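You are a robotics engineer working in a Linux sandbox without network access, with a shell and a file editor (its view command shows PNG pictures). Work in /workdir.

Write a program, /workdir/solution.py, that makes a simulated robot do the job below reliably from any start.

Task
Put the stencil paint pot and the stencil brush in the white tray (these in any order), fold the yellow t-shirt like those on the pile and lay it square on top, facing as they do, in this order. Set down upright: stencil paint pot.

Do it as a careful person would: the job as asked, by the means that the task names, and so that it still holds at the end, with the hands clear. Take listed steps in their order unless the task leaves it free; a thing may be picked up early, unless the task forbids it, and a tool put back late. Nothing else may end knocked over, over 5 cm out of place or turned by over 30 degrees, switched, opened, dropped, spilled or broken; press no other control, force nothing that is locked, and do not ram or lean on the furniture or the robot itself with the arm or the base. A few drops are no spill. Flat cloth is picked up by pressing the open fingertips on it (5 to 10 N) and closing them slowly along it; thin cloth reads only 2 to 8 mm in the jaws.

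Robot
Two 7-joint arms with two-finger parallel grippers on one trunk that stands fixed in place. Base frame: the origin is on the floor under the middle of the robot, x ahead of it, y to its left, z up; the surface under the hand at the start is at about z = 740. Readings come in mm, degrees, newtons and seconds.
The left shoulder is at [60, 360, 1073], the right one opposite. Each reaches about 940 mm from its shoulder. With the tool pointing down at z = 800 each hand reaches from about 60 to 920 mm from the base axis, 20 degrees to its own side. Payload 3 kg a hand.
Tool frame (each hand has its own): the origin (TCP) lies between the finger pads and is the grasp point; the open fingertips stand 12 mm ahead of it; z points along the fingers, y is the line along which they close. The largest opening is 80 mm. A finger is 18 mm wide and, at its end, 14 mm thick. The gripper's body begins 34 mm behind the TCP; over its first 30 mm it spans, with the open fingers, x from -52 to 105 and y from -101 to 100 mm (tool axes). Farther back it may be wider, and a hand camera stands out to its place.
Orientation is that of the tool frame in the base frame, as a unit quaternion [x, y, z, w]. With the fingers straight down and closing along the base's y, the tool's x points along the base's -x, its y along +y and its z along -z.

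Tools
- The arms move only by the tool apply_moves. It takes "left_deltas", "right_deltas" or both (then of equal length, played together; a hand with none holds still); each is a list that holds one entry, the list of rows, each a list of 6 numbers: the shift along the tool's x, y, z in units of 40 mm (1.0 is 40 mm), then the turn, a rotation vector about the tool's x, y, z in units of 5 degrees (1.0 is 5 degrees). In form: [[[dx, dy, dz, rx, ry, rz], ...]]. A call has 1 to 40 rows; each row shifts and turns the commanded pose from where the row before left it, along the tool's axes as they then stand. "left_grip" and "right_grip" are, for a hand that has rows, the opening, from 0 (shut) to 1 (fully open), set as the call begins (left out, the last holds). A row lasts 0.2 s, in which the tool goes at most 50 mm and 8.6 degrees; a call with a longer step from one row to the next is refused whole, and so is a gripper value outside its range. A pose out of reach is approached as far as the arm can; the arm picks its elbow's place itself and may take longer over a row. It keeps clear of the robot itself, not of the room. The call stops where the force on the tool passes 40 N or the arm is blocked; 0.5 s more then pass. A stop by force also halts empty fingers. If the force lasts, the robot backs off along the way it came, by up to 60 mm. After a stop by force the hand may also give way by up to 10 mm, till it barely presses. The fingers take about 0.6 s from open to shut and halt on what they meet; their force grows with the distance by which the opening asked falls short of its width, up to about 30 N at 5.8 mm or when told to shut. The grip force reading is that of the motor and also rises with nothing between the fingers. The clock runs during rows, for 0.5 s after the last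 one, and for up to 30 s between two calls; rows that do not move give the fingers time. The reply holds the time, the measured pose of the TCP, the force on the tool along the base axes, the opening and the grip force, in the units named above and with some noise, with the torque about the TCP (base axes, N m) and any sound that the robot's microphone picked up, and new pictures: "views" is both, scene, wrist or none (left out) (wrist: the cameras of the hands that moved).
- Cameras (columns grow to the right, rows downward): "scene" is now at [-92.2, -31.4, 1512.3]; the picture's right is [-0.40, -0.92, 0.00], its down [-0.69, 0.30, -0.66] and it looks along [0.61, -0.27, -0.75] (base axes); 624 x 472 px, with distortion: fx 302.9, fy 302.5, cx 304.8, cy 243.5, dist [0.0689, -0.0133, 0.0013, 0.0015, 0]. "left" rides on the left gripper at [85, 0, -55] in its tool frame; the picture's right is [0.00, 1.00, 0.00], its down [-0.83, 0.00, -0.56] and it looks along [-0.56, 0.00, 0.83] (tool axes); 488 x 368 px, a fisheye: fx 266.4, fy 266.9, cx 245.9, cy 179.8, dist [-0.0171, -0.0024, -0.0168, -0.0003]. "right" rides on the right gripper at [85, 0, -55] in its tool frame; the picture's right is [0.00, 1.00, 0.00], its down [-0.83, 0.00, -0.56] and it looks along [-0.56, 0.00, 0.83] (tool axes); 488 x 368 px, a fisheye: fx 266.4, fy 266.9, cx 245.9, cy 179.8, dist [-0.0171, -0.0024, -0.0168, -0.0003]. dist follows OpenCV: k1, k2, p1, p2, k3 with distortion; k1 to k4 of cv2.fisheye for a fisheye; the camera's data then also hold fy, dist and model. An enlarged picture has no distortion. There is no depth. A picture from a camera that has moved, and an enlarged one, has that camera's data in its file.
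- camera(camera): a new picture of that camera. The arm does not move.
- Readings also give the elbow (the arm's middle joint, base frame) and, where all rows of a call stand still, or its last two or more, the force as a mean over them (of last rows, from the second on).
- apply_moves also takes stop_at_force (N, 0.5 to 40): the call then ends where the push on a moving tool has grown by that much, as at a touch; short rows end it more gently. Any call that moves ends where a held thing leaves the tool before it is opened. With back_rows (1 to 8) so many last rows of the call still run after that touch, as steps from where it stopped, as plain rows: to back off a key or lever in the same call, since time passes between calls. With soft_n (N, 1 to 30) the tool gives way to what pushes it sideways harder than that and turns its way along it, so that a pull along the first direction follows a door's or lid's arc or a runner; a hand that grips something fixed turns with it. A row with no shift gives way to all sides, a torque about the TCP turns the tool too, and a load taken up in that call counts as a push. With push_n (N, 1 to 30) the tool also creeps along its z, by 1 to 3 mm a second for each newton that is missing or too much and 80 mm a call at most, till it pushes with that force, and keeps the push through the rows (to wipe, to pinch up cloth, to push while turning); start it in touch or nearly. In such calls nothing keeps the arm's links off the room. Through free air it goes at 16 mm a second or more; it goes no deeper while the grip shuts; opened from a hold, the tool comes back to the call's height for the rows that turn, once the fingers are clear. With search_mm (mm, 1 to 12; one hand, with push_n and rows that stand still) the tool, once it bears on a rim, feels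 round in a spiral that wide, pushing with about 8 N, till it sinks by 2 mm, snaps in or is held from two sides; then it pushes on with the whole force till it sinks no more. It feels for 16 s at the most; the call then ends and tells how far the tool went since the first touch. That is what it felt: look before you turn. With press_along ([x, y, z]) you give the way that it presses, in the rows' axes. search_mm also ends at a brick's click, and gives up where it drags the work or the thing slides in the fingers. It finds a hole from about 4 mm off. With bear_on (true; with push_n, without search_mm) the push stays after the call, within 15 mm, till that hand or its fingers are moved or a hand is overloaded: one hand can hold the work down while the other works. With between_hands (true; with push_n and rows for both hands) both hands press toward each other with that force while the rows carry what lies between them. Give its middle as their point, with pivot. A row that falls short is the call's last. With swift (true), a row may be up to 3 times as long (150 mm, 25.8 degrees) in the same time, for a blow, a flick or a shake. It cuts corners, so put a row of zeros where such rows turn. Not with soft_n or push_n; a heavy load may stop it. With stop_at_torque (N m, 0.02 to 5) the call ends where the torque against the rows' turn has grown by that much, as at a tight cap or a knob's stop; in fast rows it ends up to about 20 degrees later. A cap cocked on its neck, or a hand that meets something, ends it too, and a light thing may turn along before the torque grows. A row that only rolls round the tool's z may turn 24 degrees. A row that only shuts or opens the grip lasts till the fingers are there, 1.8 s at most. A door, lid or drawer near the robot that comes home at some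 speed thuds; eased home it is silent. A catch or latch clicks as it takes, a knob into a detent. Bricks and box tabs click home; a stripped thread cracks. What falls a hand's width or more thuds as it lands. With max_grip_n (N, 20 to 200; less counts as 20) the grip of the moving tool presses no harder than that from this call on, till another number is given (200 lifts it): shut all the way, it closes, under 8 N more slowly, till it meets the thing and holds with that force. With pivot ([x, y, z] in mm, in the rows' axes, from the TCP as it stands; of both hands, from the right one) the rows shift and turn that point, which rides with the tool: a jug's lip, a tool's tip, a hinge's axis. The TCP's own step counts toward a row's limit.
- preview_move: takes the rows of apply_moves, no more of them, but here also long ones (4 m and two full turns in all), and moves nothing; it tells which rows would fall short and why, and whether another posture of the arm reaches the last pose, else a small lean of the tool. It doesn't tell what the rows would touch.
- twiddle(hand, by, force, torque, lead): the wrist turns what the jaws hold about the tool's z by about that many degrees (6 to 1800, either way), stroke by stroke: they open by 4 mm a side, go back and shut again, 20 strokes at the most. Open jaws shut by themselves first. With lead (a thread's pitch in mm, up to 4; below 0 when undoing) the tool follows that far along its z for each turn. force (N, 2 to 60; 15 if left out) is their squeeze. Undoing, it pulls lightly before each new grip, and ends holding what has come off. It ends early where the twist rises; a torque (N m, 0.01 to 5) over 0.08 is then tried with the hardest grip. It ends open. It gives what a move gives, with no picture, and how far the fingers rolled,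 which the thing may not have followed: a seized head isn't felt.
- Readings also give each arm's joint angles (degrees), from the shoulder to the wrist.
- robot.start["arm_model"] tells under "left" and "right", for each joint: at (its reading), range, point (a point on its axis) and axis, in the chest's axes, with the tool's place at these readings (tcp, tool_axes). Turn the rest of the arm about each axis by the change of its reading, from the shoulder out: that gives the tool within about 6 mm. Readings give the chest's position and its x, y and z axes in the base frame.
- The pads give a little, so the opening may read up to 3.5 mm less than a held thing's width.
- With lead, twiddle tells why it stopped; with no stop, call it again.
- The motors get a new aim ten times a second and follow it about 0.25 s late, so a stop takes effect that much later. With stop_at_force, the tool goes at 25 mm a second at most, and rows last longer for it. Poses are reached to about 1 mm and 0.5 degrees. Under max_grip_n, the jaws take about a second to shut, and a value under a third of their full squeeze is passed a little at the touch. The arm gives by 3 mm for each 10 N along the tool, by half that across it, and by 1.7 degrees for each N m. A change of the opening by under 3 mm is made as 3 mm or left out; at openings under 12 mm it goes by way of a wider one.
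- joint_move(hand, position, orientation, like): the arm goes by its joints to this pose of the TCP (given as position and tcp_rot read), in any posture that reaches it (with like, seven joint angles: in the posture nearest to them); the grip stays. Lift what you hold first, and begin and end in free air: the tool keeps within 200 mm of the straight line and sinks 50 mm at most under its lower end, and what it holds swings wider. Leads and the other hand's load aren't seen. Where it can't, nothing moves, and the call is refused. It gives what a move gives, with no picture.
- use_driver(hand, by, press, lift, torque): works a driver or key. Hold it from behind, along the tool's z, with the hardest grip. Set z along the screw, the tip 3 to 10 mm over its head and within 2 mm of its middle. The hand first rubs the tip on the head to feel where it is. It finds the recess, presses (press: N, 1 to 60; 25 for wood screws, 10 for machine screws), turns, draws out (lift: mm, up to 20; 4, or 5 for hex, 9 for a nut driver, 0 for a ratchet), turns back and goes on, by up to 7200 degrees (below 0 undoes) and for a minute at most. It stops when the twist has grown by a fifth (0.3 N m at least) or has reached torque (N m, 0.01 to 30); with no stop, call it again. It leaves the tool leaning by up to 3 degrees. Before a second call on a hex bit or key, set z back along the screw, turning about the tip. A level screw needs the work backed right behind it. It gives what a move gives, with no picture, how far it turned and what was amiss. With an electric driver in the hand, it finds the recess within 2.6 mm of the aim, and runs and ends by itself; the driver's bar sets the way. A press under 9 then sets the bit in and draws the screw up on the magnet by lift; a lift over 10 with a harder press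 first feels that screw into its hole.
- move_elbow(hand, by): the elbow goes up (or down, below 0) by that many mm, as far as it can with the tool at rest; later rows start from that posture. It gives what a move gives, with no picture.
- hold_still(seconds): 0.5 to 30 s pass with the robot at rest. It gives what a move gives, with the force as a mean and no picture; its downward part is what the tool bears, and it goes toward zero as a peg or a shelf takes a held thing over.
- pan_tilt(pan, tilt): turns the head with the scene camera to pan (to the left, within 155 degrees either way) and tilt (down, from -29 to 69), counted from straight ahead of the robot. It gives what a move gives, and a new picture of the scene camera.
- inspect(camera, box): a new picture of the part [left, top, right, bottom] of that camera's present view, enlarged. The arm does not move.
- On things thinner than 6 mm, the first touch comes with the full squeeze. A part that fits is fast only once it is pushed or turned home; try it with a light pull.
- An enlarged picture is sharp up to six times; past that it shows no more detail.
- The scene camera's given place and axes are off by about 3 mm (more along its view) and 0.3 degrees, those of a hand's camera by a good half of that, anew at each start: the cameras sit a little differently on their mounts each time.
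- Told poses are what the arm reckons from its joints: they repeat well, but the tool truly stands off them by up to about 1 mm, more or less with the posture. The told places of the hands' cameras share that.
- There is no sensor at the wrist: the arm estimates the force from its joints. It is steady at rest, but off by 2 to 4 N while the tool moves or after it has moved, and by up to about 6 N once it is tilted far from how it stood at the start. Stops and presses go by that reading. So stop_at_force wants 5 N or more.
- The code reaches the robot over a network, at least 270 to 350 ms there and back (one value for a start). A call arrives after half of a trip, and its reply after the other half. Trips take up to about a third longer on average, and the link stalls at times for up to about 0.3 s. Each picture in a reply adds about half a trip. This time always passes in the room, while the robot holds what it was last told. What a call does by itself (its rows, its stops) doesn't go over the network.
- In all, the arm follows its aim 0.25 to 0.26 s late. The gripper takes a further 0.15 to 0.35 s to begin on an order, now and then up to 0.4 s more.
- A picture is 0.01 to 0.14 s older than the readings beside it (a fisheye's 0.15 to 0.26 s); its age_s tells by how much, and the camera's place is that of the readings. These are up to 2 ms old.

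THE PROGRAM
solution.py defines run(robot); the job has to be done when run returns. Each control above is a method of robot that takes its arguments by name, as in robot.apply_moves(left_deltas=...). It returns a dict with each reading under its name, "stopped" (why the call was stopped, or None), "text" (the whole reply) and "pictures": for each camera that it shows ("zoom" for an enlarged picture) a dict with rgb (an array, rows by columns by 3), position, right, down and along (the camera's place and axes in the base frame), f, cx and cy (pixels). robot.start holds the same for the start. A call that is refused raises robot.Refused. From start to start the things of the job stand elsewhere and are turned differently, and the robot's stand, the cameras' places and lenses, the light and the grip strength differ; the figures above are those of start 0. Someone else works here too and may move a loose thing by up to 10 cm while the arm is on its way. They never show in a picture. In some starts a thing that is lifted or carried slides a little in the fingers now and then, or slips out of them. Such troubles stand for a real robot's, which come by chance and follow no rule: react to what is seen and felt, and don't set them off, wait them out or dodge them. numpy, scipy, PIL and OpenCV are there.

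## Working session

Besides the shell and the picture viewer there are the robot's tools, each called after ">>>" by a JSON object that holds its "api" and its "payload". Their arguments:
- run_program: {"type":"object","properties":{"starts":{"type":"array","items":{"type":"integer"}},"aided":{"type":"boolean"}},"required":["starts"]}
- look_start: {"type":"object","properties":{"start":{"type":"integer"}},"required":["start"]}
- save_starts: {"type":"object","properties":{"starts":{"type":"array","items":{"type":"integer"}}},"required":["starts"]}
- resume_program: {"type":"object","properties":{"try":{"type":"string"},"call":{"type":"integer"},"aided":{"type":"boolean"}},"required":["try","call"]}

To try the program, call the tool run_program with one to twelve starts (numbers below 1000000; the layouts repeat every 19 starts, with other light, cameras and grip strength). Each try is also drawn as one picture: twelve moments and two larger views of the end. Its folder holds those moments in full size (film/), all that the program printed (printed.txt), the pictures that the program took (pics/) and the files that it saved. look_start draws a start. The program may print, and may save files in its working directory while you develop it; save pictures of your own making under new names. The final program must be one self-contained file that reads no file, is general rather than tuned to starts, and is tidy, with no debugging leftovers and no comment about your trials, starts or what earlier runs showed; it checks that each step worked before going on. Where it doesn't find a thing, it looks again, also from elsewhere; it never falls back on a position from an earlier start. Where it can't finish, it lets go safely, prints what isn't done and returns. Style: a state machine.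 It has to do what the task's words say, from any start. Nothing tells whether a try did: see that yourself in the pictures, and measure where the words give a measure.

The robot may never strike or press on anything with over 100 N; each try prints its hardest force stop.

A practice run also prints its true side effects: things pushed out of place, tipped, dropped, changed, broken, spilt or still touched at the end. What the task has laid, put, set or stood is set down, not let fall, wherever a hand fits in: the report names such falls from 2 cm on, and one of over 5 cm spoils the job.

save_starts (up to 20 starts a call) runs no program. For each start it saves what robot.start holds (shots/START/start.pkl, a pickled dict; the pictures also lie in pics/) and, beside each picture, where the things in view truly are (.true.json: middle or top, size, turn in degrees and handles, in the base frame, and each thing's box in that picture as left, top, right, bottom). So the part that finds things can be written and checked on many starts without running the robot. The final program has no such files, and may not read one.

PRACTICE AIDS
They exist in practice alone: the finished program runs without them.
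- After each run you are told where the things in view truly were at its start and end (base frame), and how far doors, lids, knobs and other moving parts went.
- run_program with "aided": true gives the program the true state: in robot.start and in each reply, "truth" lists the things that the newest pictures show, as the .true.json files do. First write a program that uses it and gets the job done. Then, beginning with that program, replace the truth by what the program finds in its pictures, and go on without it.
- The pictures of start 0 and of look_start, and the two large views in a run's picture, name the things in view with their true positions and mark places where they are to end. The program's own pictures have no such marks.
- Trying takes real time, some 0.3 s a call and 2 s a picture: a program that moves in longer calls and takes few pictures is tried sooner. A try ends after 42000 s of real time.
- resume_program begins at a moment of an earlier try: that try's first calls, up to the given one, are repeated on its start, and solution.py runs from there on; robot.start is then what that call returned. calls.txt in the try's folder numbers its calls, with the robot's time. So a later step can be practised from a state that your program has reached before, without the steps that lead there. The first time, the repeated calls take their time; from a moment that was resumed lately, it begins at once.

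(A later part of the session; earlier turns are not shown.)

```bash
cd /workdir/dev; cat p0_head.py p1_arms.py
```

```text
"""Put the paint pot and the brush in the tray, fold the t-shirt and lay it on the pile.

The shirt is lifted along one fold line and laid down on its face, which folds that side in.
The other side and then the hem are folded over it, and the right hand lays it on the pile.
Lengths are in mm, angles in degrees, forces in N; places are in the base frame.
"""
import cv2
import numpy as np
from scipy import ndimage, optimize
from scipy.spatial.transform import Rotation

TABLE = 740.0
OPEN = 80.0
HANDS = ('left', 'right')

# The flat shirt: u runs from the hem to the collar, v to the left. One half, from the hem round.
SHIRT_HALF = [(0, 166), (260, 167), (250, 205), (340, 259), (400, 160), (435, 72), (448, 54), (433, 0)]
SHIRT_LENGTH = 448.0
FOLDED = (229.0, 189.0)          # length and width of the shirts on the pile
PILE_TOP = TABLE + 42
TRAY = (150.0, 130.0)
TRAY_RIM = TABLE + 40
TRAY_FLOOR = TABLE + 4


class Trouble(Exception):
    """The job cannot go on."""


# ---------------------------------------------------------------- geometry

def vec(*values):
    return np.array(values, float)


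def heading(angle):
    return vec(np.cos(np.radians(angle)), np.sin(np.radians(angle)))


def bearing(v):
    return float(np.degrees(np.arctan2(v[1], v[0])))


def wrap(angle, period=360):
    return (angle + period / 2) % period - period / 2


def length(v):
    return np.linalg.norm(v, axis=-1)


def at_height(xy, z):
    xy = np.asarray(xy, float)
    return np.concatenate([xy, np.full(xy.shape[:-1] + (1,), z)], -1)


class Frame:
    """Axes on the table: u along the angle, v to the left of it."""

    def __init__(self, origin, angle):
        self.origin, self.angle = np.array(origin, float), float(angle)
        self.u, self.v = heading(angle), heading(angle + 90)

    def __call__(self, u, v):
        return self.origin + np.multiply.outer(u, self.u) + np.multiply.outer(v, self.v)

    def place(self, uv):
        return self(*np.moveaxis(np.asarray(uv, float), -1, 0))

    def local(self, xy):
        return (np.asarray(xy, float) - self.origin) @ np.array([self.u, self.v]).T

    def moved(self, u, v, turn=0.0):
        return Frame(self(u, v), self.angle + turn)


def mirrored(half):
    return [(u, -v) for u, v in reversed(half)]


def rectangle(size):
    a, b = size[0] / 2, size[1] / 2
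    return [(-a, b), (a, b), (a, -b), (-a, -b)]


def along_outline(corners, counts=None, spacing=10.0):
    """Points on a clockwise outline, their outward normals, and how many lie on each side."""
    starts = np.asarray(corners, float)
    sides = np.roll(starts, -1, 0) - starts
    if counts is None:
        counts = np.maximum(1, length(sides) // spacing).astype(int)
    side = np.repeat(np.arange(len(starts)), counts)
    share = np.concatenate([(np.arange(n) + 0.5) / n for n in counts])
    normals = sides[:, ::-1] * (-1, 1) / np.maximum(length(sides), 1e-6)[:, None]
    return starts[side] + share[:, None] * sides[side], normals[side], counts


def box_distance(frame, size, xy):
    """How far points lie outside a rectangle (below 0: inside it)."""
    beyond = np.abs(frame.local(xy)) - np.asarray(size) / 2
    return length(np.maximum(beyond, 0)) + np.minimum(beyond.max(-1), 0)


SHIRT = SHIRT_HALF + mirrored(SHIRT_HALF[:-1])


# ---------------------------------------------------------------- arms

FINGERS_DOWN = np.diag([-1.0, 1.0, -1.0])
UPPER_ARM, FOREARM, HAND_LENGTH, WRIST_OFFSET = 326.6, 392.7, 207.0, 88.0
LONGEST_STRETCH, LEAST_WRIST_BEND = 704.0, 5.0


def pose(xy, z, yaw=0.0, lean=(0.0, 0.0)):
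    """A hand's pose: the TCP, the yaw, and how far the fingers point away from straight down.

    The fingers close across the yaw's direction, and the hand's camera looks along it.
    """
    return vec(xy[0], xy[1], z, yaw, lean[0], lean[1])


def raised(p, dz):
    return p + vec(0, 0, dz, 0, 0, 0)


def lean_matrix(lean):
    return Rotation.from_rotvec(np.radians([lean[1], -lean[0], 0])).as_matrix()


def tool_axes(p):
    return lean_matrix(p[4:]) @ Rotation.from_euler('z', p[3], degrees=True).as_matrix() @ FINGERS_DOWN


def row_between(a, b):
    axes = tool_axes(a)
    turn = Rotation.from_matrix(axes.T @ tool_axes(b)).as_rotvec()
    return np.r_[axes.T @ (b[:3] - a[:3]) / 40, np.degrees(turn) / 5]


class Arms:
    """Moves the hands through poses and keeps the newest readings."""

    def __init__(self, robot):
        self.robot = robot
        self.state = dict(robot.start)
        chest = np.array(self.state['chest position'])
        self.shoulder = {h: chest + self.state['arm_model'][h]['point'][0] for h in HANDS}
        self.pressed_in = {h: np.zeros(3) for h in HANDS}

    def call(self, name, **arguments):
        reply = getattr(self.robot, name)(**arguments)
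        self.state.update(reply)
        return reply

    def gap(self, hand):
        return self.state[hand + '_finger_gap']

    def radius(self, hand, xy):
        return length(np.asarray(xy) - self.shoulder[hand][:2])

    def outward(self, hand, xy):
        return (xy - self.shoulder[hand][:2]) / self.radius(hand, xy)

    def pose(self, hand):
        position = np.array(self.state[hand + '_position'], float)
        axes = Rotation.from_quat(self.state[hand + '_tcp_rot']).as_matrix()
        fingers = axes[:, 2]
        sideways = max(length(fingers[:2]), 1e-9)
        lean = fingers[:2] / sideways * np.degrees(np.arctan2(sideways, -fingers[2]))
        yaw = bearing((lean_matrix(lean).T @ axes @ FINGERS_DOWN)[:, 0])
        middle = self.easiest_yaw(hand, position[:2])
        return np.r_[position, middle + wrap(yaw - middle), lean]

    def easiest_yaw(self, hand, xy):
        """The yaw in the middle of the last joint's range."""
        return bearing(self.outward(hand, xy)) + (45 if hand == 'right' else -45)

    def within_reach(self, hand, p):
        """The pose, leant just enough that the arm is not stretched nor its wrist straight."""
        outward = self.outward(hand, p[:2])
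        extra = np.arange(-40, 60, 0.25)
        lean = np.radians(p[4:] @ outward + extra)
        r = self.radius(hand, p[:2]) - HAND_LENGTH * np.sin(lean) - WRIST_OFFSET * np.cos(lean)
        z = p[2] - self.shoulder[hand][2] + HAND_LENGTH * np.cos(lean) - WRIST_OFFSET * np.sin(lean)
        stretch = np.hypot(r, z)
        cosine = (FOREARM ** 2 + stretch ** 2 - UPPER_ARM ** 2) / (2 * FOREARM * stretch)
        bend = np.degrees(np.arctan2(z, r) - np.arccos(np.clip(cosine, -1, 1)) - lean) + 78
        fault = np.maximum(stretch - LONGEST_STRETCH, 0) + np.maximum(LEAST_WRIST_BEND - bend, 0)
        return p + np.r_[0, 0, 0, 0, outward * extra[np.argmin(10 * fault + np.abs(extra))]]

    def rows(self, starts, ends, step):
        """Rows of equal number that take each hand straight from its start to its end."""
        count = max(1, *(int(np.ceil(length(ends[h][:3] - starts[h][:3]) / step)) for h in ends))
        while True:
            rows = {}
            for h in ends:
                between = [self.within_reach(h, p) for p in np.linspace(starts[h], ends[h], count + 1)[1:]]
                rows[h] = np.array([row_between(a, b) for a, b in zip([starts[h]] + between, between)])
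            turn = max(5 * length(r[:, 3:]).max() for r in rows.values())
            if turn <= 8.0 or count > 200:
                return rows
            count = max(count + 1, int(count * min(turn / 8.0, 1.5)))

    def move(self, *waypoints, step=45.0, grip=None, views='none', **options):
        """Go through waypoints, each a dict of poses by hand. The grip is the opening in mm."""
        hands = list(waypoints[0])
        starts = {h: self.pose(h) + np.r_[self.pressed_in[h], 0, 0, 0] for h in hands}
        rows = {h: [] for h in hands}
        for waypoint in waypoints:
            ends = {h: self.within_reach(h, waypoint[h]) for h in hands}
            for h, part in self.rows(starts, ends, step).items():
                rows[h] += part.tolist()
            starts = ends
        total = len(rows[hands[0]])
        for first in range(0, total, 40):
            reply = self.play({h: rows[h][first:first + 40] for h in hands}, grip,
                              views=views if first + 40 >= total else 'none', **options)
            if reply['stopped']:
                break
        return reply

    def stay(self, hands, rows=1, grip=None, **options):
        return self.play({h: [[0.0] * 6] * rows for h in hands}, grip, **options)

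    def play(self, rows, grip, **options):
        for h in rows:
            options[h + '_deltas'] = [rows[h]]
            if grip is not None:
                options[h + '_grip'] = grip / OPEN
        reply = self.call('apply_moves', **options)
        for h in rows:      # the arm gives 0.3 mm for each newton that it pushes with
            self.pressed_in[h] = tool_axes(self.pose(h))[:, 2] * 0.3 * options.get('push_n', 0)
        return reply

    def untwist(self, hand):
        """In free air, bring an elbow that has wandered to the side back over the hand's way out."""
        joints = self.state[hand + '_joint angles']
        if abs(joints[2]) < 25:
            return
        p = self.pose(hand)
        side = 1 if hand == 'right' else -1
        way = bearing(self.outward(hand, p[:2]))
        like = [side * way, joints[1], 0.0, joints[3], 0.0, joints[5], side * float(way - p[3])]
        try:
            self.call('joint_move', hand=hand, position=p[:3].tolist(),
                      orientation=list(self.state[hand + '_tcp_rot']), like=like)
        except self.robot.Refused:
            pass

    def arrived(self, waypoint, within=6.0):
        return all(length(self.pose(h)[:3] - p[:3]) < within for h, p in waypoint.items())
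```

```bash
cd /workdir/dev; cat p2_see.py p3_find.py p4_fold.py
```

```text
# ---------------------------------------------------------------- pictures

class View:
    """A picture sorted by colour. Colours count relative to the table's, which takes out the light."""

    def __init__(self, picture, on_hand=False):
        self.picture = picture
        self.position = np.array(picture['position'], float)
        rgb = np.log(cv2.GaussianBlur(picture['rgb'].astype('f4'), (0, 0), 0.7) + 4)
        tone = np.dstack([rgb[..., 0] - rgb[..., 1], rgb[..., 2] - rgb[..., 1], rgb[..., 1]])
        rows, columns = np.indices(tone.shape[:2])
        self.clear = np.ones(tone.shape[:2], bool)
        if on_hand:         # leave out the dark corners and the fingers
            self.clear = (np.hypot(columns - picture['cx'], rows - picture['cy']) < 0.97 * picture['f']) \
                & (rows < picture['cy'] + 0.22 * picture['f'])
        teal = self.clear & (tone[..., 0] < -0.17) & (tone[..., 1] > -0.3)
        reference = np.median(tone[teal], 0) if teal.sum() > 300 else vec(-0.3, -0.1, np.median(rgb[..., 1]))
        red, blue, light = np.moveaxis(tone - reference, -1, 0)
        masks = dict(
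            table=(red < 0.24) & (blue > -0.3) & (red - blue < 0.5) & (red < 0.14 - blue),
            yellow=(blue < -0.27) & (red > 0.2) & (red < 0.85),
            red=red >= 0.85,
            wood=(red > 0.3) & (red < 0.85) & (blue < -0.15) & (red > -1.1 * blue),
            white=(red > 0.2) & (red < 0.55) & (np.abs(blue) < 0.16) & (light > 0.1))
        masks['cloth'] = masks['yellow'] | masks['red']
        masks['thing'] = ~masks['table']
        masks['seen'] = self.clear
        self.masks = {name: (mask & self.clear).astype('f4') for name, mask in masks.items()}

    def project(self, points):
        """The column and row at which points show; far outside the picture where they don't."""
        p = self.picture
        x, y, z = ((points - self.position) @ np.asarray(p[axis]) for axis in ('right', 'down', 'along'))
        k = p.get('dist', np.zeros(5))
        if p.get('model') == 'fisheye':
            r = np.hypot(x, y) + 1e-9
            t = np.arctan2(r, z)
            scale = t * np.polyval([k[3], k[2], k[1], k[0], 1], t * t) / r
            a, b, ahead = x * scale, y * scale, t < 1.2
        else:
            x, y = x / np.maximum(z, 1), y / np.maximum(z, 1)
            r2 = x * x + y * y
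            scale = np.polyval([k[4], k[1], k[0], 1], r2)
            a = x * scale + 2 * k[2] * x * y + k[3] * (r2 + 2 * x * x)
            b = y * scale + 2 * k[3] * x * y + k[2] * (r2 + 2 * y * y)
            ahead = (z > 1) & (r2 < 2.5)
        return (np.where(ahead, p['cx'] + p['f'] * a, -999), np.where(ahead, p['cy'] + p.get('fy', p['f']) * b, -999))

    def sample(self, name, points):
        """How much of a colour shows at each point, from 0 to 1."""
        column, row = self.project(points)
        return ndimage.map_coordinates(self.masks[name], [row, column], order=1)

    def forget(self, outline, z):
        """Leave out what shows within an outline."""
        pixels = np.stack(self.project(at_height(along_outline(outline)[0], z)), -1)
        pixels = pixels[pixels[:, 0] > -999].round().astype('i4')
        if len(pixels) > 2:
            keep = 1 - cv2.dilate(cv2.fillPoly(np.zeros(self.clear.shape, 'f4'), [pixels], 1), np.ones((5, 5)))
            self.masks = {name: mask * keep for name, mask in self.masks.items()}

    def weight(self, points):
        """Near and steep views measure best."""
        d = self.position - points
        return d[..., 2] / length(d) * 400 / np.maximum(length(d), 300)


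class Map:
    """What some views show of a level plane, as a grid over a frame's axes."""

    def __init__(self, views, frame, u_range, v_range, z, cell=4.0):
        self.frame, self.cell = frame, cell
        self.u, self.v = np.meshgrid(np.arange(*u_range, cell), np.arange(*v_range, cell), indexing='ij')
        self.xy = frame(self.u, self.v)
        self.views, self.points = views, at_height(self.xy, z)

    def __getitem__(self, name):
        """How much of a colour shows in each cell; the better views count more."""
        weights = [view.weight(self.points) ** 3 for view in self.views]
        total = sum(w * view.sample('seen', self.points) for w, view in zip(weights, self.views))
        return sum(w * view.sample(name, self.points) for w, view in zip(weights, self.views)) / (total + 1e-9)

    def best_place(self, gain, outline, angles, margin=0):
        """The frame in which an outline covers the most gain, and its mean gain there.

        With a margin, gain in a band that wide round the outline counts against it.
        """
        half = int(length(np.asarray(outline, float)).max() / self.cell) + margin + 2
        padded = cv2.copyMakeBorder(gain.astype('f4'), *[half] * 4, cv2.BORDER_CONSTANT, value=0)
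        best = (-np.inf, None)
        for angle in angles:
            corners = Frame((0, 0), angle - self.frame.angle).place(outline)[:, ::-1] / self.cell + half
            inside = cv2.fillPoly(np.zeros((2 * half + 1,) * 2, 'f4'), [corners.round().astype('i4')], 1)
            band = cv2.dilate(inside, np.ones((2 * margin + 1,) * 2)) - inside
            score = cv2.matchTemplate(padded, inside - band, cv2.TM_CCORR) / inside.sum()
            where = np.unravel_index(score.argmax(), score.shape)
            if score[where] > best[0]:
                best = (score[where], Frame(self.xy[where], angle))
        return best[1], best[0]


def edge_offsets(view, colour, points, normals, z, reach):
    """How far along each normal a colour gives way to the table, and where that was seen."""
    steps = np.arange(-reach - 8, reach + 8.5)
    line = at_height(points[:, None] + steps[:, None] * normals[:, None], z)
    inner = ndimage.uniform_filter1d(view.sample(colour, line), 7, axis=1)[:, 4:-12]
    outer = ndimage.uniform_filter1d(view.sample('table', line), 7, axis=1)[:, 12:-4]
    score = inner + outer - 0.1 * np.abs(steps[8:-8]) / reach
    best = score.argmax(1)
    return steps[8:-8][best], (np.minimum(inner, outer)[np.arange(len(best)), best] > 0.55)


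class Fit:
    """An outline laid onto the edges that the views show.

    shape(*sizes) gives its corners; the frame and the sizes are adjusted. `agreement` is the share
    of the outline that has an edge within 8 mm.
    """

    def __init__(self, views, colour, z, frame, shape, sizes=(), reaches=(45, 25, 12, 12)):
        x = guess = np.r_[frame.origin, frame.angle, sizes]
        counts = along_outline(shape(*sizes))[2]

        def outline(x):
            return along_outline(Frame(x[:2], x[2]).place(shape(*x[3:])), counts)[:2]

        for reach in reaches:
            points, normals = outline(x)
            found = [edge_offsets(view, colour, points, normals, z, reach) for view in views]
            offsets = np.array([offset for offset, _ in found])
            weights = np.array([seen * view.weight(at_height(points, z)) for view, (_, seen) in zip(views, found)])

            def misfit(y):
                shift = ((outline(y)[0] - points) * normals).sum(1)
                return np.r_[((shift - offsets) * weights).ravel(), 0.05 * (y - guess)]

            x = optimize.least_squares(misfit, x, loss='cauchy', f_scale=reach / 4, max_nfev=20).x
        self.frame, self.sizes = Frame(x[:2], x[2]), x[3:]
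        self.corners = shape(*self.sizes)
        self.agreement = ((weights > 0) & (np.abs(offsets) < 8)).any(0).mean()



# ---------------------------------------------------------------- finding things

ROOM = (Frame((0, 0), 0), (150, 1200), (-1150, 700))
PILE_EDGE_Z = PILE_TOP - 20
PILE_PRINT = (-66.0, -3.0)


def folded(along, across):
    """Outline of a folded shirt about its middle, with the collar at +u."""
    a, b = along / 2, across / 2
    half = [(-a, b - 14), (14 - a, b), (a - 24, b), (a, 54), (a - 12, 0)]
    return half + mirrored(half[:-1])


def middle_of(views, colour, frame, half_size, z):
    """The middle and the area of a colour within a square."""
    plane = Map(views, frame, (-half_size, half_size), (-half_size, half_size), z, cell=2.0)
    share = plane[colour]
    return (share[..., None] * plane.xy).sum((0, 1)) / (share.sum() + 1e-9), share.sum() * plane.cell ** 2


def spot_pile(views):
    """The rough place of the pile, in views from which the loose shirt is left out."""
    plane = Map(views, *ROOM, PILE_EDGE_Z, cell=8.0)
    frame, score = plane.best_place(plane['cloth'] - plane['table'], rectangle(FOLDED), range(-90, 90, 10), margin=2)
    return frame if score > 0.3 else None


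def measure_pile(views, rough):
    """The frame of the pile's top shirt, with u toward its collar; the print lies at the other end."""
    flower, area = middle_of(views, 'red', rough, 170, PILE_TOP)
    if area < 2000:
        return None
    plane = Map(views, Frame(flower, 0), (-260, 260), (-260, 260), PILE_EDGE_Z)
    gain = plane['cloth'] - plane['table']
    frames = [Frame(flower, angle).moved(*np.negative(PILE_PRINT)) for angle in range(-180, 180, 6)]
    frame = max(frames, key=lambda f: gain[box_distance(f, FOLDED, plane.xy) < 0].sum())
    fit = Fit(views, 'cloth', PILE_EDGE_Z, frame, lambda: folded(*FOLDED), reaches=(25, 12, 12))
    return fit.frame if fit.agreement > 0.55 else None

# ---------------------------------------------------------------- planning the folds

CLOTH_Z = TABLE + 16             # TCP height with the fingertips just over flat cloth
LIFT_LINE = 95.0                 # the first fold runs this far from the shirt's middle line
HEM_HOLD, SHOULDER_HOLD = 18.0, 403.0
LAID_LINE = -62.0                # where the hands end, across the shirt, when it lies on its face
SIDE_HOLDS = {'left': (16.0, 156.0), 'right': (325.0, 236.0)}
HEM_SPREAD = 66.0                # the hands hold the hem this far to each side
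HEM_DRAG = 110.0                 # lifting the hem draws the shirt this far toward the hands
NEAREST, FARTHEST = 410.0, 782.0  # from its shoulder, a hand with the fingers straight down


def one_side_folded(at_hem, at_shoulder):
    """Outline of the shirt on its face, with the side at -v folded in."""
    return SHIRT_HALF + [(448, -54), (435, -72), (428, -at_shoulder), (0, -at_hem)]


def both_sides_folded(at_hem, at_shoulder, collar):
    top = [(u, v + collar) for u, v in SHIRT_HALF[-3:] + mirrored(SHIRT_HALF[-3:-1])]
    return [(0, at_hem / 2), (428, at_shoulder / 2)] + top + [(428, -at_shoulder / 2), (0, -at_hem / 2)]


def reach_margin(arms, hand, xy):
    r = arms.radius(hand, xy)
    return np.minimum(r - NEAREST, FARTHEST - r)


def plan_slide(arms, shirt, pile, tray):
    """Where to press on the shirt and how far to draw it, so that both hands reach their holds."""
    edge = along_outline(shirt.place(SHIRT), spacing=20)[0]
    holds = {'left': shirt(HEM_HOLD, LIFT_LINE), 'right': shirt(SHOULDER_HOLD, LIFT_LINE)}
    if min(reach_margin(arms, h, holds[h]) for h in HANDS) > -5:
        return None
    plans = []
    for slant in range(-20, 31, 5):
        way = -heading(shirt.angle - slant)
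        press = shirt(25, 215 * np.tan(np.radians(slant)))      # in line with the shirt's middle
        for distance in range(20, 300, 10):
            swept = edge + np.linspace(20, distance, 8)[:, None, None] * way
            room = min(box_distance(pile, FOLDED, swept).min(), box_distance(tray, TRAY, swept).min())
            reach = min(reach_margin(arms, h, holds[h] + distance * way) for h in HANDS)
            merit = 2 * min(reach, 10) + min(room, 25) - 0.1 * distance - 0.2 * abs(slant)
            plans.append((merit, press, distance * way))
    return max(plans, key=lambda plan: plan[0])[1:]


def plan_lay(arms, pile, tray, tall_things, table_edge):
    """The frame to lay the shirt in, from which every later hold is in reach and clear."""
    holds = [('left', HEM_HOLD, LAID_LINE), ('right', SHOULDER_HOLD, LAID_LINE),
             ('left', *SIDE_HOLDS['left']), ('right', *SIDE_HOLDS['right']), ('right', 325, -30),
             ('left', 10, HEM_SPREAD), ('right', 10, -HEM_SPREAD), ('right', 225 - HEM_DRAG, 0),
             ('left', 410 - HEM_DRAG, HEM_SPREAD), ('right', 410 - HEM_DRAG, -HEM_SPREAD)]
    cloth = along_outline(one_side_folded(95, 95), spacing=30)[0]
    palms = {'left': vec(-26, 0), 'right': vec(26, 0)}
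    origins = np.stack(np.meshgrid(np.arange(250, 620, 10), np.arange(-250, 320, 10)), -1).reshape(-1, 2)
    plans = []
    for angle in range(-90, -25, 5):
        axes = Frame((0, 0), angle)
        edge = origins[:, None] + axes.place(cloth)
        margins = [reach_margin(arms, h, origins + axes(u, v)) for h, u, v in holds]
        margins += [box_distance(pile, FOLDED, edge).min(1) - 30, box_distance(tray, TRAY, edge).min(1) - 25,
                    edge[..., 0].min(1) - table_edge - 20]
        margins += [box_distance(axes.moved(*(palms[h] + SIDE_HOLDS[h])), (160, 204), xy - origins) - radius - 8
                    for h in HANDS for xy, radius in tall_things]
        merit = np.minimum(np.min(margins, 0), 20) - 0.1 * abs(angle + 55)
        plans.append((merit.max(), Frame(origins[merit.argmax()], angle)))
    return max(plans, key=lambda plan: plan[0])[1]
```

```bash
cd /workdir/dev; cat e10.py
```

```text
import os, json, time
T0 = time.time()
LOG = open('log.txt', 'w')
def log(*a):
    print(*[np.round(x, 1) if isinstance(x, (np.ndarray, float)) else x for x in a], file=LOG, flush=True)
ORDER = [79, 82, 76, 90, 94, 80, 77, 84, 91, 78, 87, 81]
AXLE = 165.0
class Job:
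    def __init__(s, robot):
        s.a = Arms(robot); s.T = {}; s.note('start')
        s.k = int(os.getcwd().split('start')[-1])
    def note(s, tag):
        st = s.a.state
        for t in st.get('truth', []):
            s.T[t['name'] + (str(int(t['centre'][2] > 760)) if 'folded' in t['name'] else '')] = t
        log(tag, 't', st['t'], 'wall %.0f' % (time.time()-T0), st.get('stopped'), *[f"| {h[0]} {s.a.pose(h).round()} F{st[h+'_contact_force'][2]} gap {st[h+'_finger_gap']} q {np.round(st[h+'_joint angles'])[[0, 1, 2, 4, 5]]}" for h in HANDS])
        for l in st['text'].split('\n'):
            if any(w in l for w in ('reach', 'short', 'sound', 'heard', 'slip', 'left the')): log('   NOTE', l)
        for t in st.pop('truth', []):
            if t['name'] == 'yellow t-shirt': log('      shirt', {k: v for k, v in t.items() if k not in ('name', 'corners', 'box')})
    def views(s, rep, names=('left', 'right')):
        return [View(p, n != 'scene') for n, p in rep['pictures'].items() if n in names]
    def show(s, tag, f): log('FIT', tag, f.frame.origin, f.frame.angle, f.sizes, 'agree %.2f' % f.agreement)
    def survey(s):
        a = s.a
        rep = a.move(dict(left=pose((540, 210), 1100), right=pose((570, -480), 1100)), views='both', grip=45); s.note('survey')
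        vs = s.views(rep, ('scene', 'left', 'right')); sc = s.views(rep, ('scene',))
        m = Map(sc, Frame((0, 0), 0), (200, 1150), (-1050, 500), TABLE+2, cell=6)
        F, g = m.best_place(m['cloth']-m['table'], SHIRT, range(-60, 60, 6))
        f = Fit(vs, 'cloth', TABLE+2, F, lambda: SHIRT); s.show('shirt', f); s.shirt = f.frame; s.vs = vs
    def pinch(s, hands, push=7):
        s.a.stay(hands, 3, push_n=push); s.note('pressed')
        s.a.stay(hands, 4, grip=0, push_n=push); s.note('pinched')
        for h in hands:
            if s.a.gap(h) < 1:
                s.a.move({h: raised(s.a.pose(h), 6)}, grip=50); s.a.stay([h], 4, push_n=push); s.a.stay([h], 4, grip=0, push_n=push); s.note('again')
    def run(s):
        a = s.a; k = s.k
        a.call('pan_tilt', pan=-12, tilt=48); s.note('pan'); s.survey()
        n = ORDER.index(k) if k in ORDER else k % 12
        t = s.T['white tray']; tray = Frame(t['centre'][:2], t['yaw'])
        for v in s.vs: v.forget(s.shirt.place(SHIRT), TABLE+2)
        r = spot_pile(s.vs); log('rough pile', r.origin, r.angle)
        rep = a.move(dict(right=pose(r.origin-(50, 0), 1050, wrap(r.angle, 90))), views='wrist'); s.note('pile look'); vs = s.views(rep)
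        vs[0].forget(s.shirt.place(SHIRT), TABLE+2); pile = measure_pile(vs, r); log('pile', pile.origin, pile.angle); log(s.T.get('folded yellow t-shirt1'))
        a.move(dict(right=pose((570, -480), 1100)))
        ax = tray.u if tray.u @ heading(70) > 0 else -tray.u; c = tray.origin
        tall = []
        for nm, z, spot, r in (('stencil brush', 808, c+38*ax, 14), ('stencil paint pot', 782, c-34*ax, 21)):
            yaw = wrap(bearing(ax), 180) if r > 20 else 0
            for attempt in range(3):
                p = vec(*s.T[nm]['centre'][:2]); a.move(dict(left=pose(p, 900, yaw)), grip=70, views='wrist'); s.note('above')
                p = vec(*s.T[nm]['centre'][:2]); a.move(dict(left=pose(p, 900, yaw)), dict(left=pose(p, z, yaw)))
                a.stay(['left'], grip=0)
                rep = a.move(*[dict(left=q) for q in (pose(p, z+95, yaw), pose(spot, z+95, yaw), pose(spot, z+5, yaw))]); ok = not rep['stopped'] and a.gap('left') > 10
                a.stay(['left'], grip=55); a.move(dict(left=pose(a.pose('left'), 930, yaw)), views='both'); s.note('put')
                if ok: break
            tall.append((spot, r))
        plan = plan_slide(a, s.shirt, pile, tray); log('slide', plan)
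        if plan:
            p, d = plan; q = pose(p, CLOTH_Z, s.shirt.angle)
            a.move(dict(right=raised(q, 100), left=pose((540, 210), 1000)), dict(right=q, left=pose((540, 210), 1000)), grip=60)
            a.stay(['right'], 3, push_n=6)
            q = a.pose('right'); a.move(dict(right=q+np.r_[d, -1.8, 0, 0, 0]), step=20, push_n=6); s.note('slid')
            a.move(dict(right=raised(a.pose('right'), 60)))
            s.survey()
        F = s.shirt; G = plan_lay(a, pile, tray, tall, 255); log('lay', G.origin, G.angle)
        D = SHOULDER_HOLD-HEM_HOLD
        def both(E, z, lean=0): return dict(left=pose(E(-D/2, 0), z, E.angle, lean*E.v), right=pose(E(D/2, 0), z, E.angle+180, lean*E.v))
        H = F.moved(HEM_HOLD+D/2, LIFT_LINE); E = G.moved(HEM_HOLD+D/2, LAID_LINE)
        a.move(both(H, 860), grip=45, views='wrist'); a.move(both(H, CLOTH_Z)); s.note('down')
        s.pinch(HANDS)
        H1 = H.moved(0, 0, -8); E1 = E.moved(0, 325)
        mid = [both(Frame(H1.origin+t*(E1.origin-H1.origin), H1.angle-10+t*(E1.angle-H1.angle+10)), 1135) for t in np.linspace(0, 1, 4)]
        a.move(both(H, 770), both(H1, 900), *mid, step=32, views='scene'); s.note('hanging')
        a.move(*[both(E.moved(0, v), z, l) for v, z, l in ((320, 1085, 0), (230, 1000, 0), (140, 905, 0), (50, 810, 4), (0, 765, 12))], step=25); s.note('laid')
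        a.stay(HANDS, grip=25)
        def over(G, z=1020): return dict(left=pose(G(50, 50), z, G.angle), right=pose(G(390, 50), z, G.angle+180))
        rep = a.move(both(E.moved(0, -15), 800, 12), both(E, 880), over(G), views='both'); s.note('A done')
        f = Fit(s.views(rep), 'cloth', TABLE+4, G, one_side_folded, (90, 90)); s.show('A', f); G = f.frame
        # side B
        opening = 42; wipe = 1; bite = 28
        line = dict(left=189-f.sizes[0], right=189-f.sizes[1]); yaw = dict(left=G.angle, right=G.angle+180)
        m = Map(s.views(rep), G, (0, 440), (100, 300), TABLE+4, cell=2.0); cl = m['cloth']
        holds = {}; travel = {}
        for h, u in (('left', 16), ('right', 318)):
            edge = 100+2*cl[np.abs(m.u[:, 0]-u) < 7].sum(1).min(); anchor = edge-bite
            holds[h] = (u, anchor+opening/2); travel[h] = holds[h][1]-(2*np.clip(line[h], 85, 105)-anchor+8)
        log('holds', holds, 'travel', travel)
        def side(t, dz=0, dv=0):
            w = {}
            for h, top in (('left', 10), ('right', 16)):
                u, v = holds[h]; r = travel[h]/2
                w[h] = pose(G(u, v-r+r*np.cos(np.radians(t))+dv), CLOTH_Z+0.85*r*np.sin(np.radians(t))+top*min(1, t/90)+dz, yaw[h], 12*G.v*max(0, t/90-1))
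            return w
        a.move(side(0, 70), side(0), grip=opening); s.pinch(HANDS)
        a.move(*[side(t) for t in (20, 45, 70, 95)], step=28, views='both'); s.note('B mid')
        a.move(*[side(t) for t in (120, 145, 165, 180)], step=28, views='wrist'); s.note('B over')
        a.stay(HANDS, grip=25)
        if wipe: a.move(side(180, -4, -25), step=13)
        rep = a.move(side(180, 35, -15-15*wipe), side(180, 120, -15), over(G.moved(0, -45)), views='both'); s.note('B done')
        f = Fit(s.views(rep), 'cloth', TABLE+7, G.moved(0, 95-f.sizes.mean()), both_sides_folded, (189, 189, 0)); s.show('B', f); G = f.frame
        # hem
        strip = f.sizes
        spread = 70; opening, u0 = 36, 6; rel = 1; log('variant hem', spread, opening, u0, rel)
        def two(G, u, z, w=spread+2, lean=0): return dict(left=pose(G(u, w), z, G.angle-90, -lean*G.u), right=pose(G(u, -w), z, G.angle+90, -lean*G.u))
        a.move(dict(left=pose(G(0, 110), 900, G.angle-90), right=pose(G(200, -80), 900, G.angle+90)), two(G, u0, 840, 78), two(G, u0, CLOTH_Z+5, spread), grip=opening); s.note('hem down')
        s.pinch(HANDS)
        rep = a.move(two(G, 10, 775), two(G, 10, CLOTH_Z+205), two(G, 60, CLOTH_Z+200), two(G, 120, CLOTH_Z+175), step=28, views='both'); s.note('hem up')
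        f = Fit(s.views(rep), 'cloth', TABLE+7, G.moved(-HEM_DRAG, 0), lambda: [(280, strip[1]/2)]+both_sides_folded(*strip)[1:-1]+[(280, -strip[1]/2)], reaches=(70, 35, 15, 12)); s.show('neck', f)
        log('drag', G.local(f.frame.origin), f.frame.angle-G.angle); G = f.frame
        end = 410 + (45-opening)/2
        a.move(two(G, end-95, CLOTH_Z+140), two(G, end-35, CLOTH_Z+80, lean=5), two(G, end, CLOTH_Z+24, lean=10), step=28, views='both'); s.note('hem over')
        a.stay(HANDS, grip=(40, 16, 28)[rel])
        if rel: a.move(two(G, end+30, CLOTH_Z+(0, 18, 14)[rel], lean=10), step=15)
        K = G.moved(448-229/2, 0)
        a.move(two(G, end+(0, 35, 35)[rel], CLOTH_Z+60, lean=10), two(G, end+15, 880, 78), dict(left=pose((480, 120), 1000, -90), right=pose(K(30, -40), 950, G.angle+90)))
        rep = a.move(dict(left=pose((520, 330), 1050, -85, (0, -20)), right=pose(K(0, -50), 1010, G.angle+90)), views='both'); s.note('hem done')
        f = Fit(s.views(rep, ('right',)), 'cloth', TABLE+14, K, folded, FOLDED); s.show('package', f); K = f.frame; L = f.sizes[0]
        a.untwist('right'); a.untwist('left'); s.note('untwisted')
        # carry
        mode, p1, p2, (inset, opening, tilt) = (('D', 175, 90, (13, 44, 8)), ('D', 175, 60, (8, 50, 0)), ('D', 175, 60, (13, 44, 8)), ('D', 175, 30, (13, 44, 8)), ('D', 175, 85, (13, 44, 0)), ('D', 135, 60, (8, 50, 8)),
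            ('C', 0, 0, (13, 44, 8)), ('C', 0, 0, (26, 45, 0)), ('C', 0, 0, (8, 50, 0)),
            ('A', 30, 122, (16, 44, 8)), ('A', 58, 122, (16, 44, 8)), ('A', 30, 155, (13, 40, 14)))[n]
        Q = pile; W = f.sizes[1]; N = 6
        log('variant carry', mode, p1, p2, inset, opening, tilt)
        PARK = pose((520, 330), 1050, -85, (0, -20))
        def zoom(p):
            v = View(a.call('camera', camera='left')['pictures']['left'], True); x, y = v.project(p); w = int(np.clip(266*210/length(p-v.position), 45, 130))
            x, y = int(np.clip(x, w, 487-w)), int(np.clip(y, w, 367-w)); a.call('inspect', camera='left', box=[x-w, y-w, x+w, y+w])
        def at(F, u, z, lean=0): return dict(right=pose(F(u, 0), z, F.angle+90, lean*F.u))
        def look(tag, X, up, z=TABLE+14):
            rep = a.move(dict(right=pose(X.origin-40*heading(Q.angle), z+270, Q.angle), left=PARK), views='wrist', grip=80); s.note(tag)
            vs = s.views(rep, ('right',)); a.untwist('right'); a.untwist('left'); s.note('untwisted')
            if z < 770: vs[0].forget(Q.place(rectangle(FOLDED)), PILE_EDGE_Z)
            m = Map(vs, Frame(X.origin, 0), (-240, 240), (-240, 240), z)
            R, g = m.best_place(m['cloth']-m['table'], folded(L, W), np.arange(-70, 71, 4)+X.angle, margin=2)
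            f = Fit(vs, 'cloth', z, R, folded, (L, W), reaches=(25, 12, 12)); s.show(tag, f)
            log('PIC', tag, rep['t'], 'off', X.local(f.frame.origin), wrap(f.frame.angle-X.angle))
            return f.frame
        def shove(X, Y):
            turn = wrap(Y.angle-X.angle); d = Y.origin-X.origin
            off = d/length(d)*min(length(d)/5, 25)-a.outward('right', Y.origin)*np.clip(a.radius('right', Y.origin)-765, 0, 50); off = Frame((0, 0), X.angle+turn/2).local(off)
            fr = [Frame(X.origin+t*d, X.angle+t*turn) for t in np.linspace(0, 1, 2+int(abs(turn)/15))]
            yaw = lambda F: F.angle
            a.move(*[dict(right=pose(fr[0].place(off), z, yaw(fr[0]))) for z in (860, CLOTH_Z+10)], grip=80)
            a.stay(['right'], 4, push_n=N); s.note('pressed'); z = a.pose('right')[2]-0.3*N
            a.move(*[dict(right=pose(F.place(off), z, yaw(F))) for F in fr[1:]], step=18, push_n=N); s.note('shoved')
            a.move(dict(right=raised(a.pose('right'), 80)))
        def clip(p, r=878): return p-a.outward('right', p)*max(0, a.radius('right', p)-r)
        if mode == 'A': T = Q.moved(0, 330 if p2 < 150 else 260)
        elif mode == 'C':
            best = None
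            for x in range(420, 700, 20):
              for y in range(-200, 100, 20):
                for ang in range(-75, -15, 10):
                    X = Frame((x, y), ang); body = along_outline(X.moved(130, 0).place(rectangle((L+260, 190))), spacing=30)[0]
                    merit = 3*min(0, box_distance(Q, FOLDED, body).min()-60, box_distance(tray, TRAY, body).min()-40, reach_margin(a, 'right', X(-L/2, 0)), 840-a.radius('right', X(L/2+240, 0)))-0.1*length(X.origin-K.origin)-0.2*abs(ang-K.angle)
                    if best is None or merit > best[0]: best = (merit, X)
            T = best[1]
        else:
            h1 = clip(Q(p1, 120)); ax1 = clip(Q(p1+15, 285), 860); A1 = Frame(ax1, bearing(h1-ax1)); best = None
            for rho in (200, 300, 450):
              for al in range(-30, 95, 5):
                for extra in (0, 60, 120):
                    sg = 1 if al >= 0 else -1; c = A1(0, -sg*rho); th = np.linspace(A1.angle+al, A1.angle, 2+int(abs(al)*rho/57/18))
                    fr = [Frame(c+sg*rho*heading(t+90), t) for t in th]; X = fr[0].moved(-extra-L/2-58, 0)
                    body = np.r_[along_outline(X.moved(130, 0).place(rectangle((L+260, 190))), spacing=30)[0], [F(AXLE, 100) for F in fr]]
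                    merit = 3*min(0, box_distance(tray, TRAY, body).min()-25, reach_margin(a, 'right', X(-L/2, 0)), reach_margin(a, 'right', X.origin), 880-max(a.radius('right', F(AXLE, 0)) for F in fr))-0.03*length(X.origin-K.origin)-0.1*abs(X.angle-K.angle)-abs(al)*60/rho
                    if best is None or merit > best[0]: best = (merit, X, fr, rho, al, extra)
            T = best[1]; log('plan', best[0], T.origin, T.angle, best[3:], 'A1', Q.local(A1.origin), A1.angle-Q.angle, 'h1', Q.local(h1))
        for i in range(3):
            if length(K.origin-T.origin) < 15 and abs(wrap(K.angle-T.angle)) < 5: break
            shove(K, T); K = look('shove%d' % i, T, False)
        a.move(dict(left=pose((600, 60), 1120, bearing(Q.origin-(600, 60)), 25*heading(bearing(Q.origin-(600, 60))))) if mode == 'A' else dict(left=PARK))
        def observer():
            b = bearing(Q.origin-(640, 60)); a.move(dict(left=pose((640, 60), 1140, b, 22*heading(b))), grip=80)
        F0 = K.moved(p1, W/2-inset, -90) if mode == 'A' else K.moved(inset-L/2, 0)
        a.move(at(F0, 0, 850, tilt), at(F0, 0, CLOTH_Z+10, tilt), grip=opening); s.pinch(['right'])
        if mode == 'A':
            h = p2; E = Q.moved(p1, 0, -90); d = Q.local(T.origin)[1]
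            a.move(at(F0, 0, 775, tilt), at(F0, 12, TABLE+0.6*h), at(F0, 55, TABLE+0.9*h), at(F0, 120, TABLE+h, -5), at(F0, d-130, TABLE+h, -10), step=25)
            s.note('rolling'); zoom(at_height(Q(0, d-90), 790))
            a.move(at(E, -80, TABLE+h, -15), step=25); s.note('edge'); zoom(at_height(Q(0, 170), 790))
            a.move(at(E, -10, TABLE+0.93*h, -15), step=25); s.note('mid'); zoom(at_height(Q(0, 100), 790))
            a.move(at(E, W/2-37, PILE_TOP+55, -15), at(E, W/2-12, PILE_TOP+32, -15), step=25); end = E.moved(W/2-12, 0)
        else:
            h = 110
            a.move(at(F0, 0, 775, tilt), at(F0, 15, TABLE+0.6*h), at(F0, 70, TABLE+0.9*h), at(F0, 150, TABLE+h, -5), at(F0, 250, TABLE+h, -10),
                   at(F0, 330, TABLE+0.9*h, -15), at(F0, L+215-inset, TABLE+80, -15), step=25, views='wrist'); s.note('rolled'); zoom(at_height(F0(330, 0), 770))
            end = Q.moved(-100, 0, 180)
        if mode == 'C':
            a.move(at(F0, L+235, TABLE+130, -10), at(F0, L+230, TABLE+200, -5), at(F0, L+215, TABLE+270), at(F0, L+215, 1045), step=25, views='wrist'); s.note('lifted'); observer(); zoom(at_height(F0(L+215, 0), 930))
            E = Q.moved(0, 0, -180)
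            a.move(at(E, -118, 1040), step=30, views='wrist'); s.note('over pile'); zoom(at_height(Q(110, 0), 920))
            a.move(*[at(E, u, PILE_TOP+12+hh, -l) for u, hh, l in ((-115, 205, 10), (-50, 172, 15), (5, 118, 15))], step=22, views='wrist'); s.note('half laid'); zoom(at_height(Q(40, 0), 840))
            a.move(*[at(E, u, PILE_TOP+12+hh, -l) for u, hh, l in ((55, 62, 15), (100, 18, 15))], step=22)
        if mode == 'D':
            fr = [F.moved(AXLE, 0) for F in best[2]]; A = p2
            tail = [Frame(clip(Q(u, v)), Q.angle+t) for u, v, t in ((p1-3, 70, -97), (p1-12, 20, -101), (p1-28, -0.55*A, -109), (p1-55, -A, -121), (p1/2-10, -A, -140), (30, -0.6*A, -160), (-30, -0.1*A, -176), (-70, 0, -180), (-100, 0, -180))]
            def go(F):
                gap = box_distance(Q, FOLDED, F(-20, np.linspace(-92, 92, 7))).min(); z = np.interp(gap, [25, 90], [PILE_TOP+80, TABLE+70])
                return at(F, 0, min(z, PILE_TOP+np.interp(length(F.origin-end.origin), [0, 30, 150], [30, 47, 80])), -15)
            log('tail', np.array([Q.local(F.origin) for F in tail]).round().tolist())
            a.move(*[go(F) for F in fr[1:]+tail[:2]], step=28, views='wrist'); s.note('corner'); observer(); zoom(at_height(Q(130, 110), 790))
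            a.move(*[go(F) for F in tail[2:5]], step=28, views='wrist'); s.note('round'); zoom(at_height(Q(130, 20), 790))
            a.move(*[go(F) for F in tail[5:7]], step=28, views='wrist'); s.note('mid'); zoom(at_height(Q(70, 0), 800))
            a.move(*[go(F) for F in tail[7:]], step=28, views='wrist')
        s.note('laid'); zoom(at_height(Q.origin, 800))
        a.stay(['right'], grip=30)
        a.move(at(end, 12, PILE_TOP+70, -10), at(end, 0, 950))
        a.move(dict(right=pose(Q(-50, 0), 1050, Q.angle)), views='wrist', grip=80); s.note('end'); zoom(at_height(Q.origin, 800))
        t = s.T['yellow t-shirt']; c = vec(*t['centre'][:2]); X = Frame(c, bearing(vec(*t['neck'][:2])-c)).moved(5, 0)
        log('OFF', Q.local(X.origin), wrap(X.angle-Q.angle), 'pile', [Q.local(s.T[k_]['centre'][:2]).round() for k_ in s.T if 'folded' in k_])
        a.move(dict(right=pose(Q(-200, 100), 930, Q.angle-25)), views='wrist')
def run(robot):
    import traceback
    try: Job(robot).run()
    except Exception as e: log(traceback.format_exc()); print('ERROR', repr(e)[:100])
```

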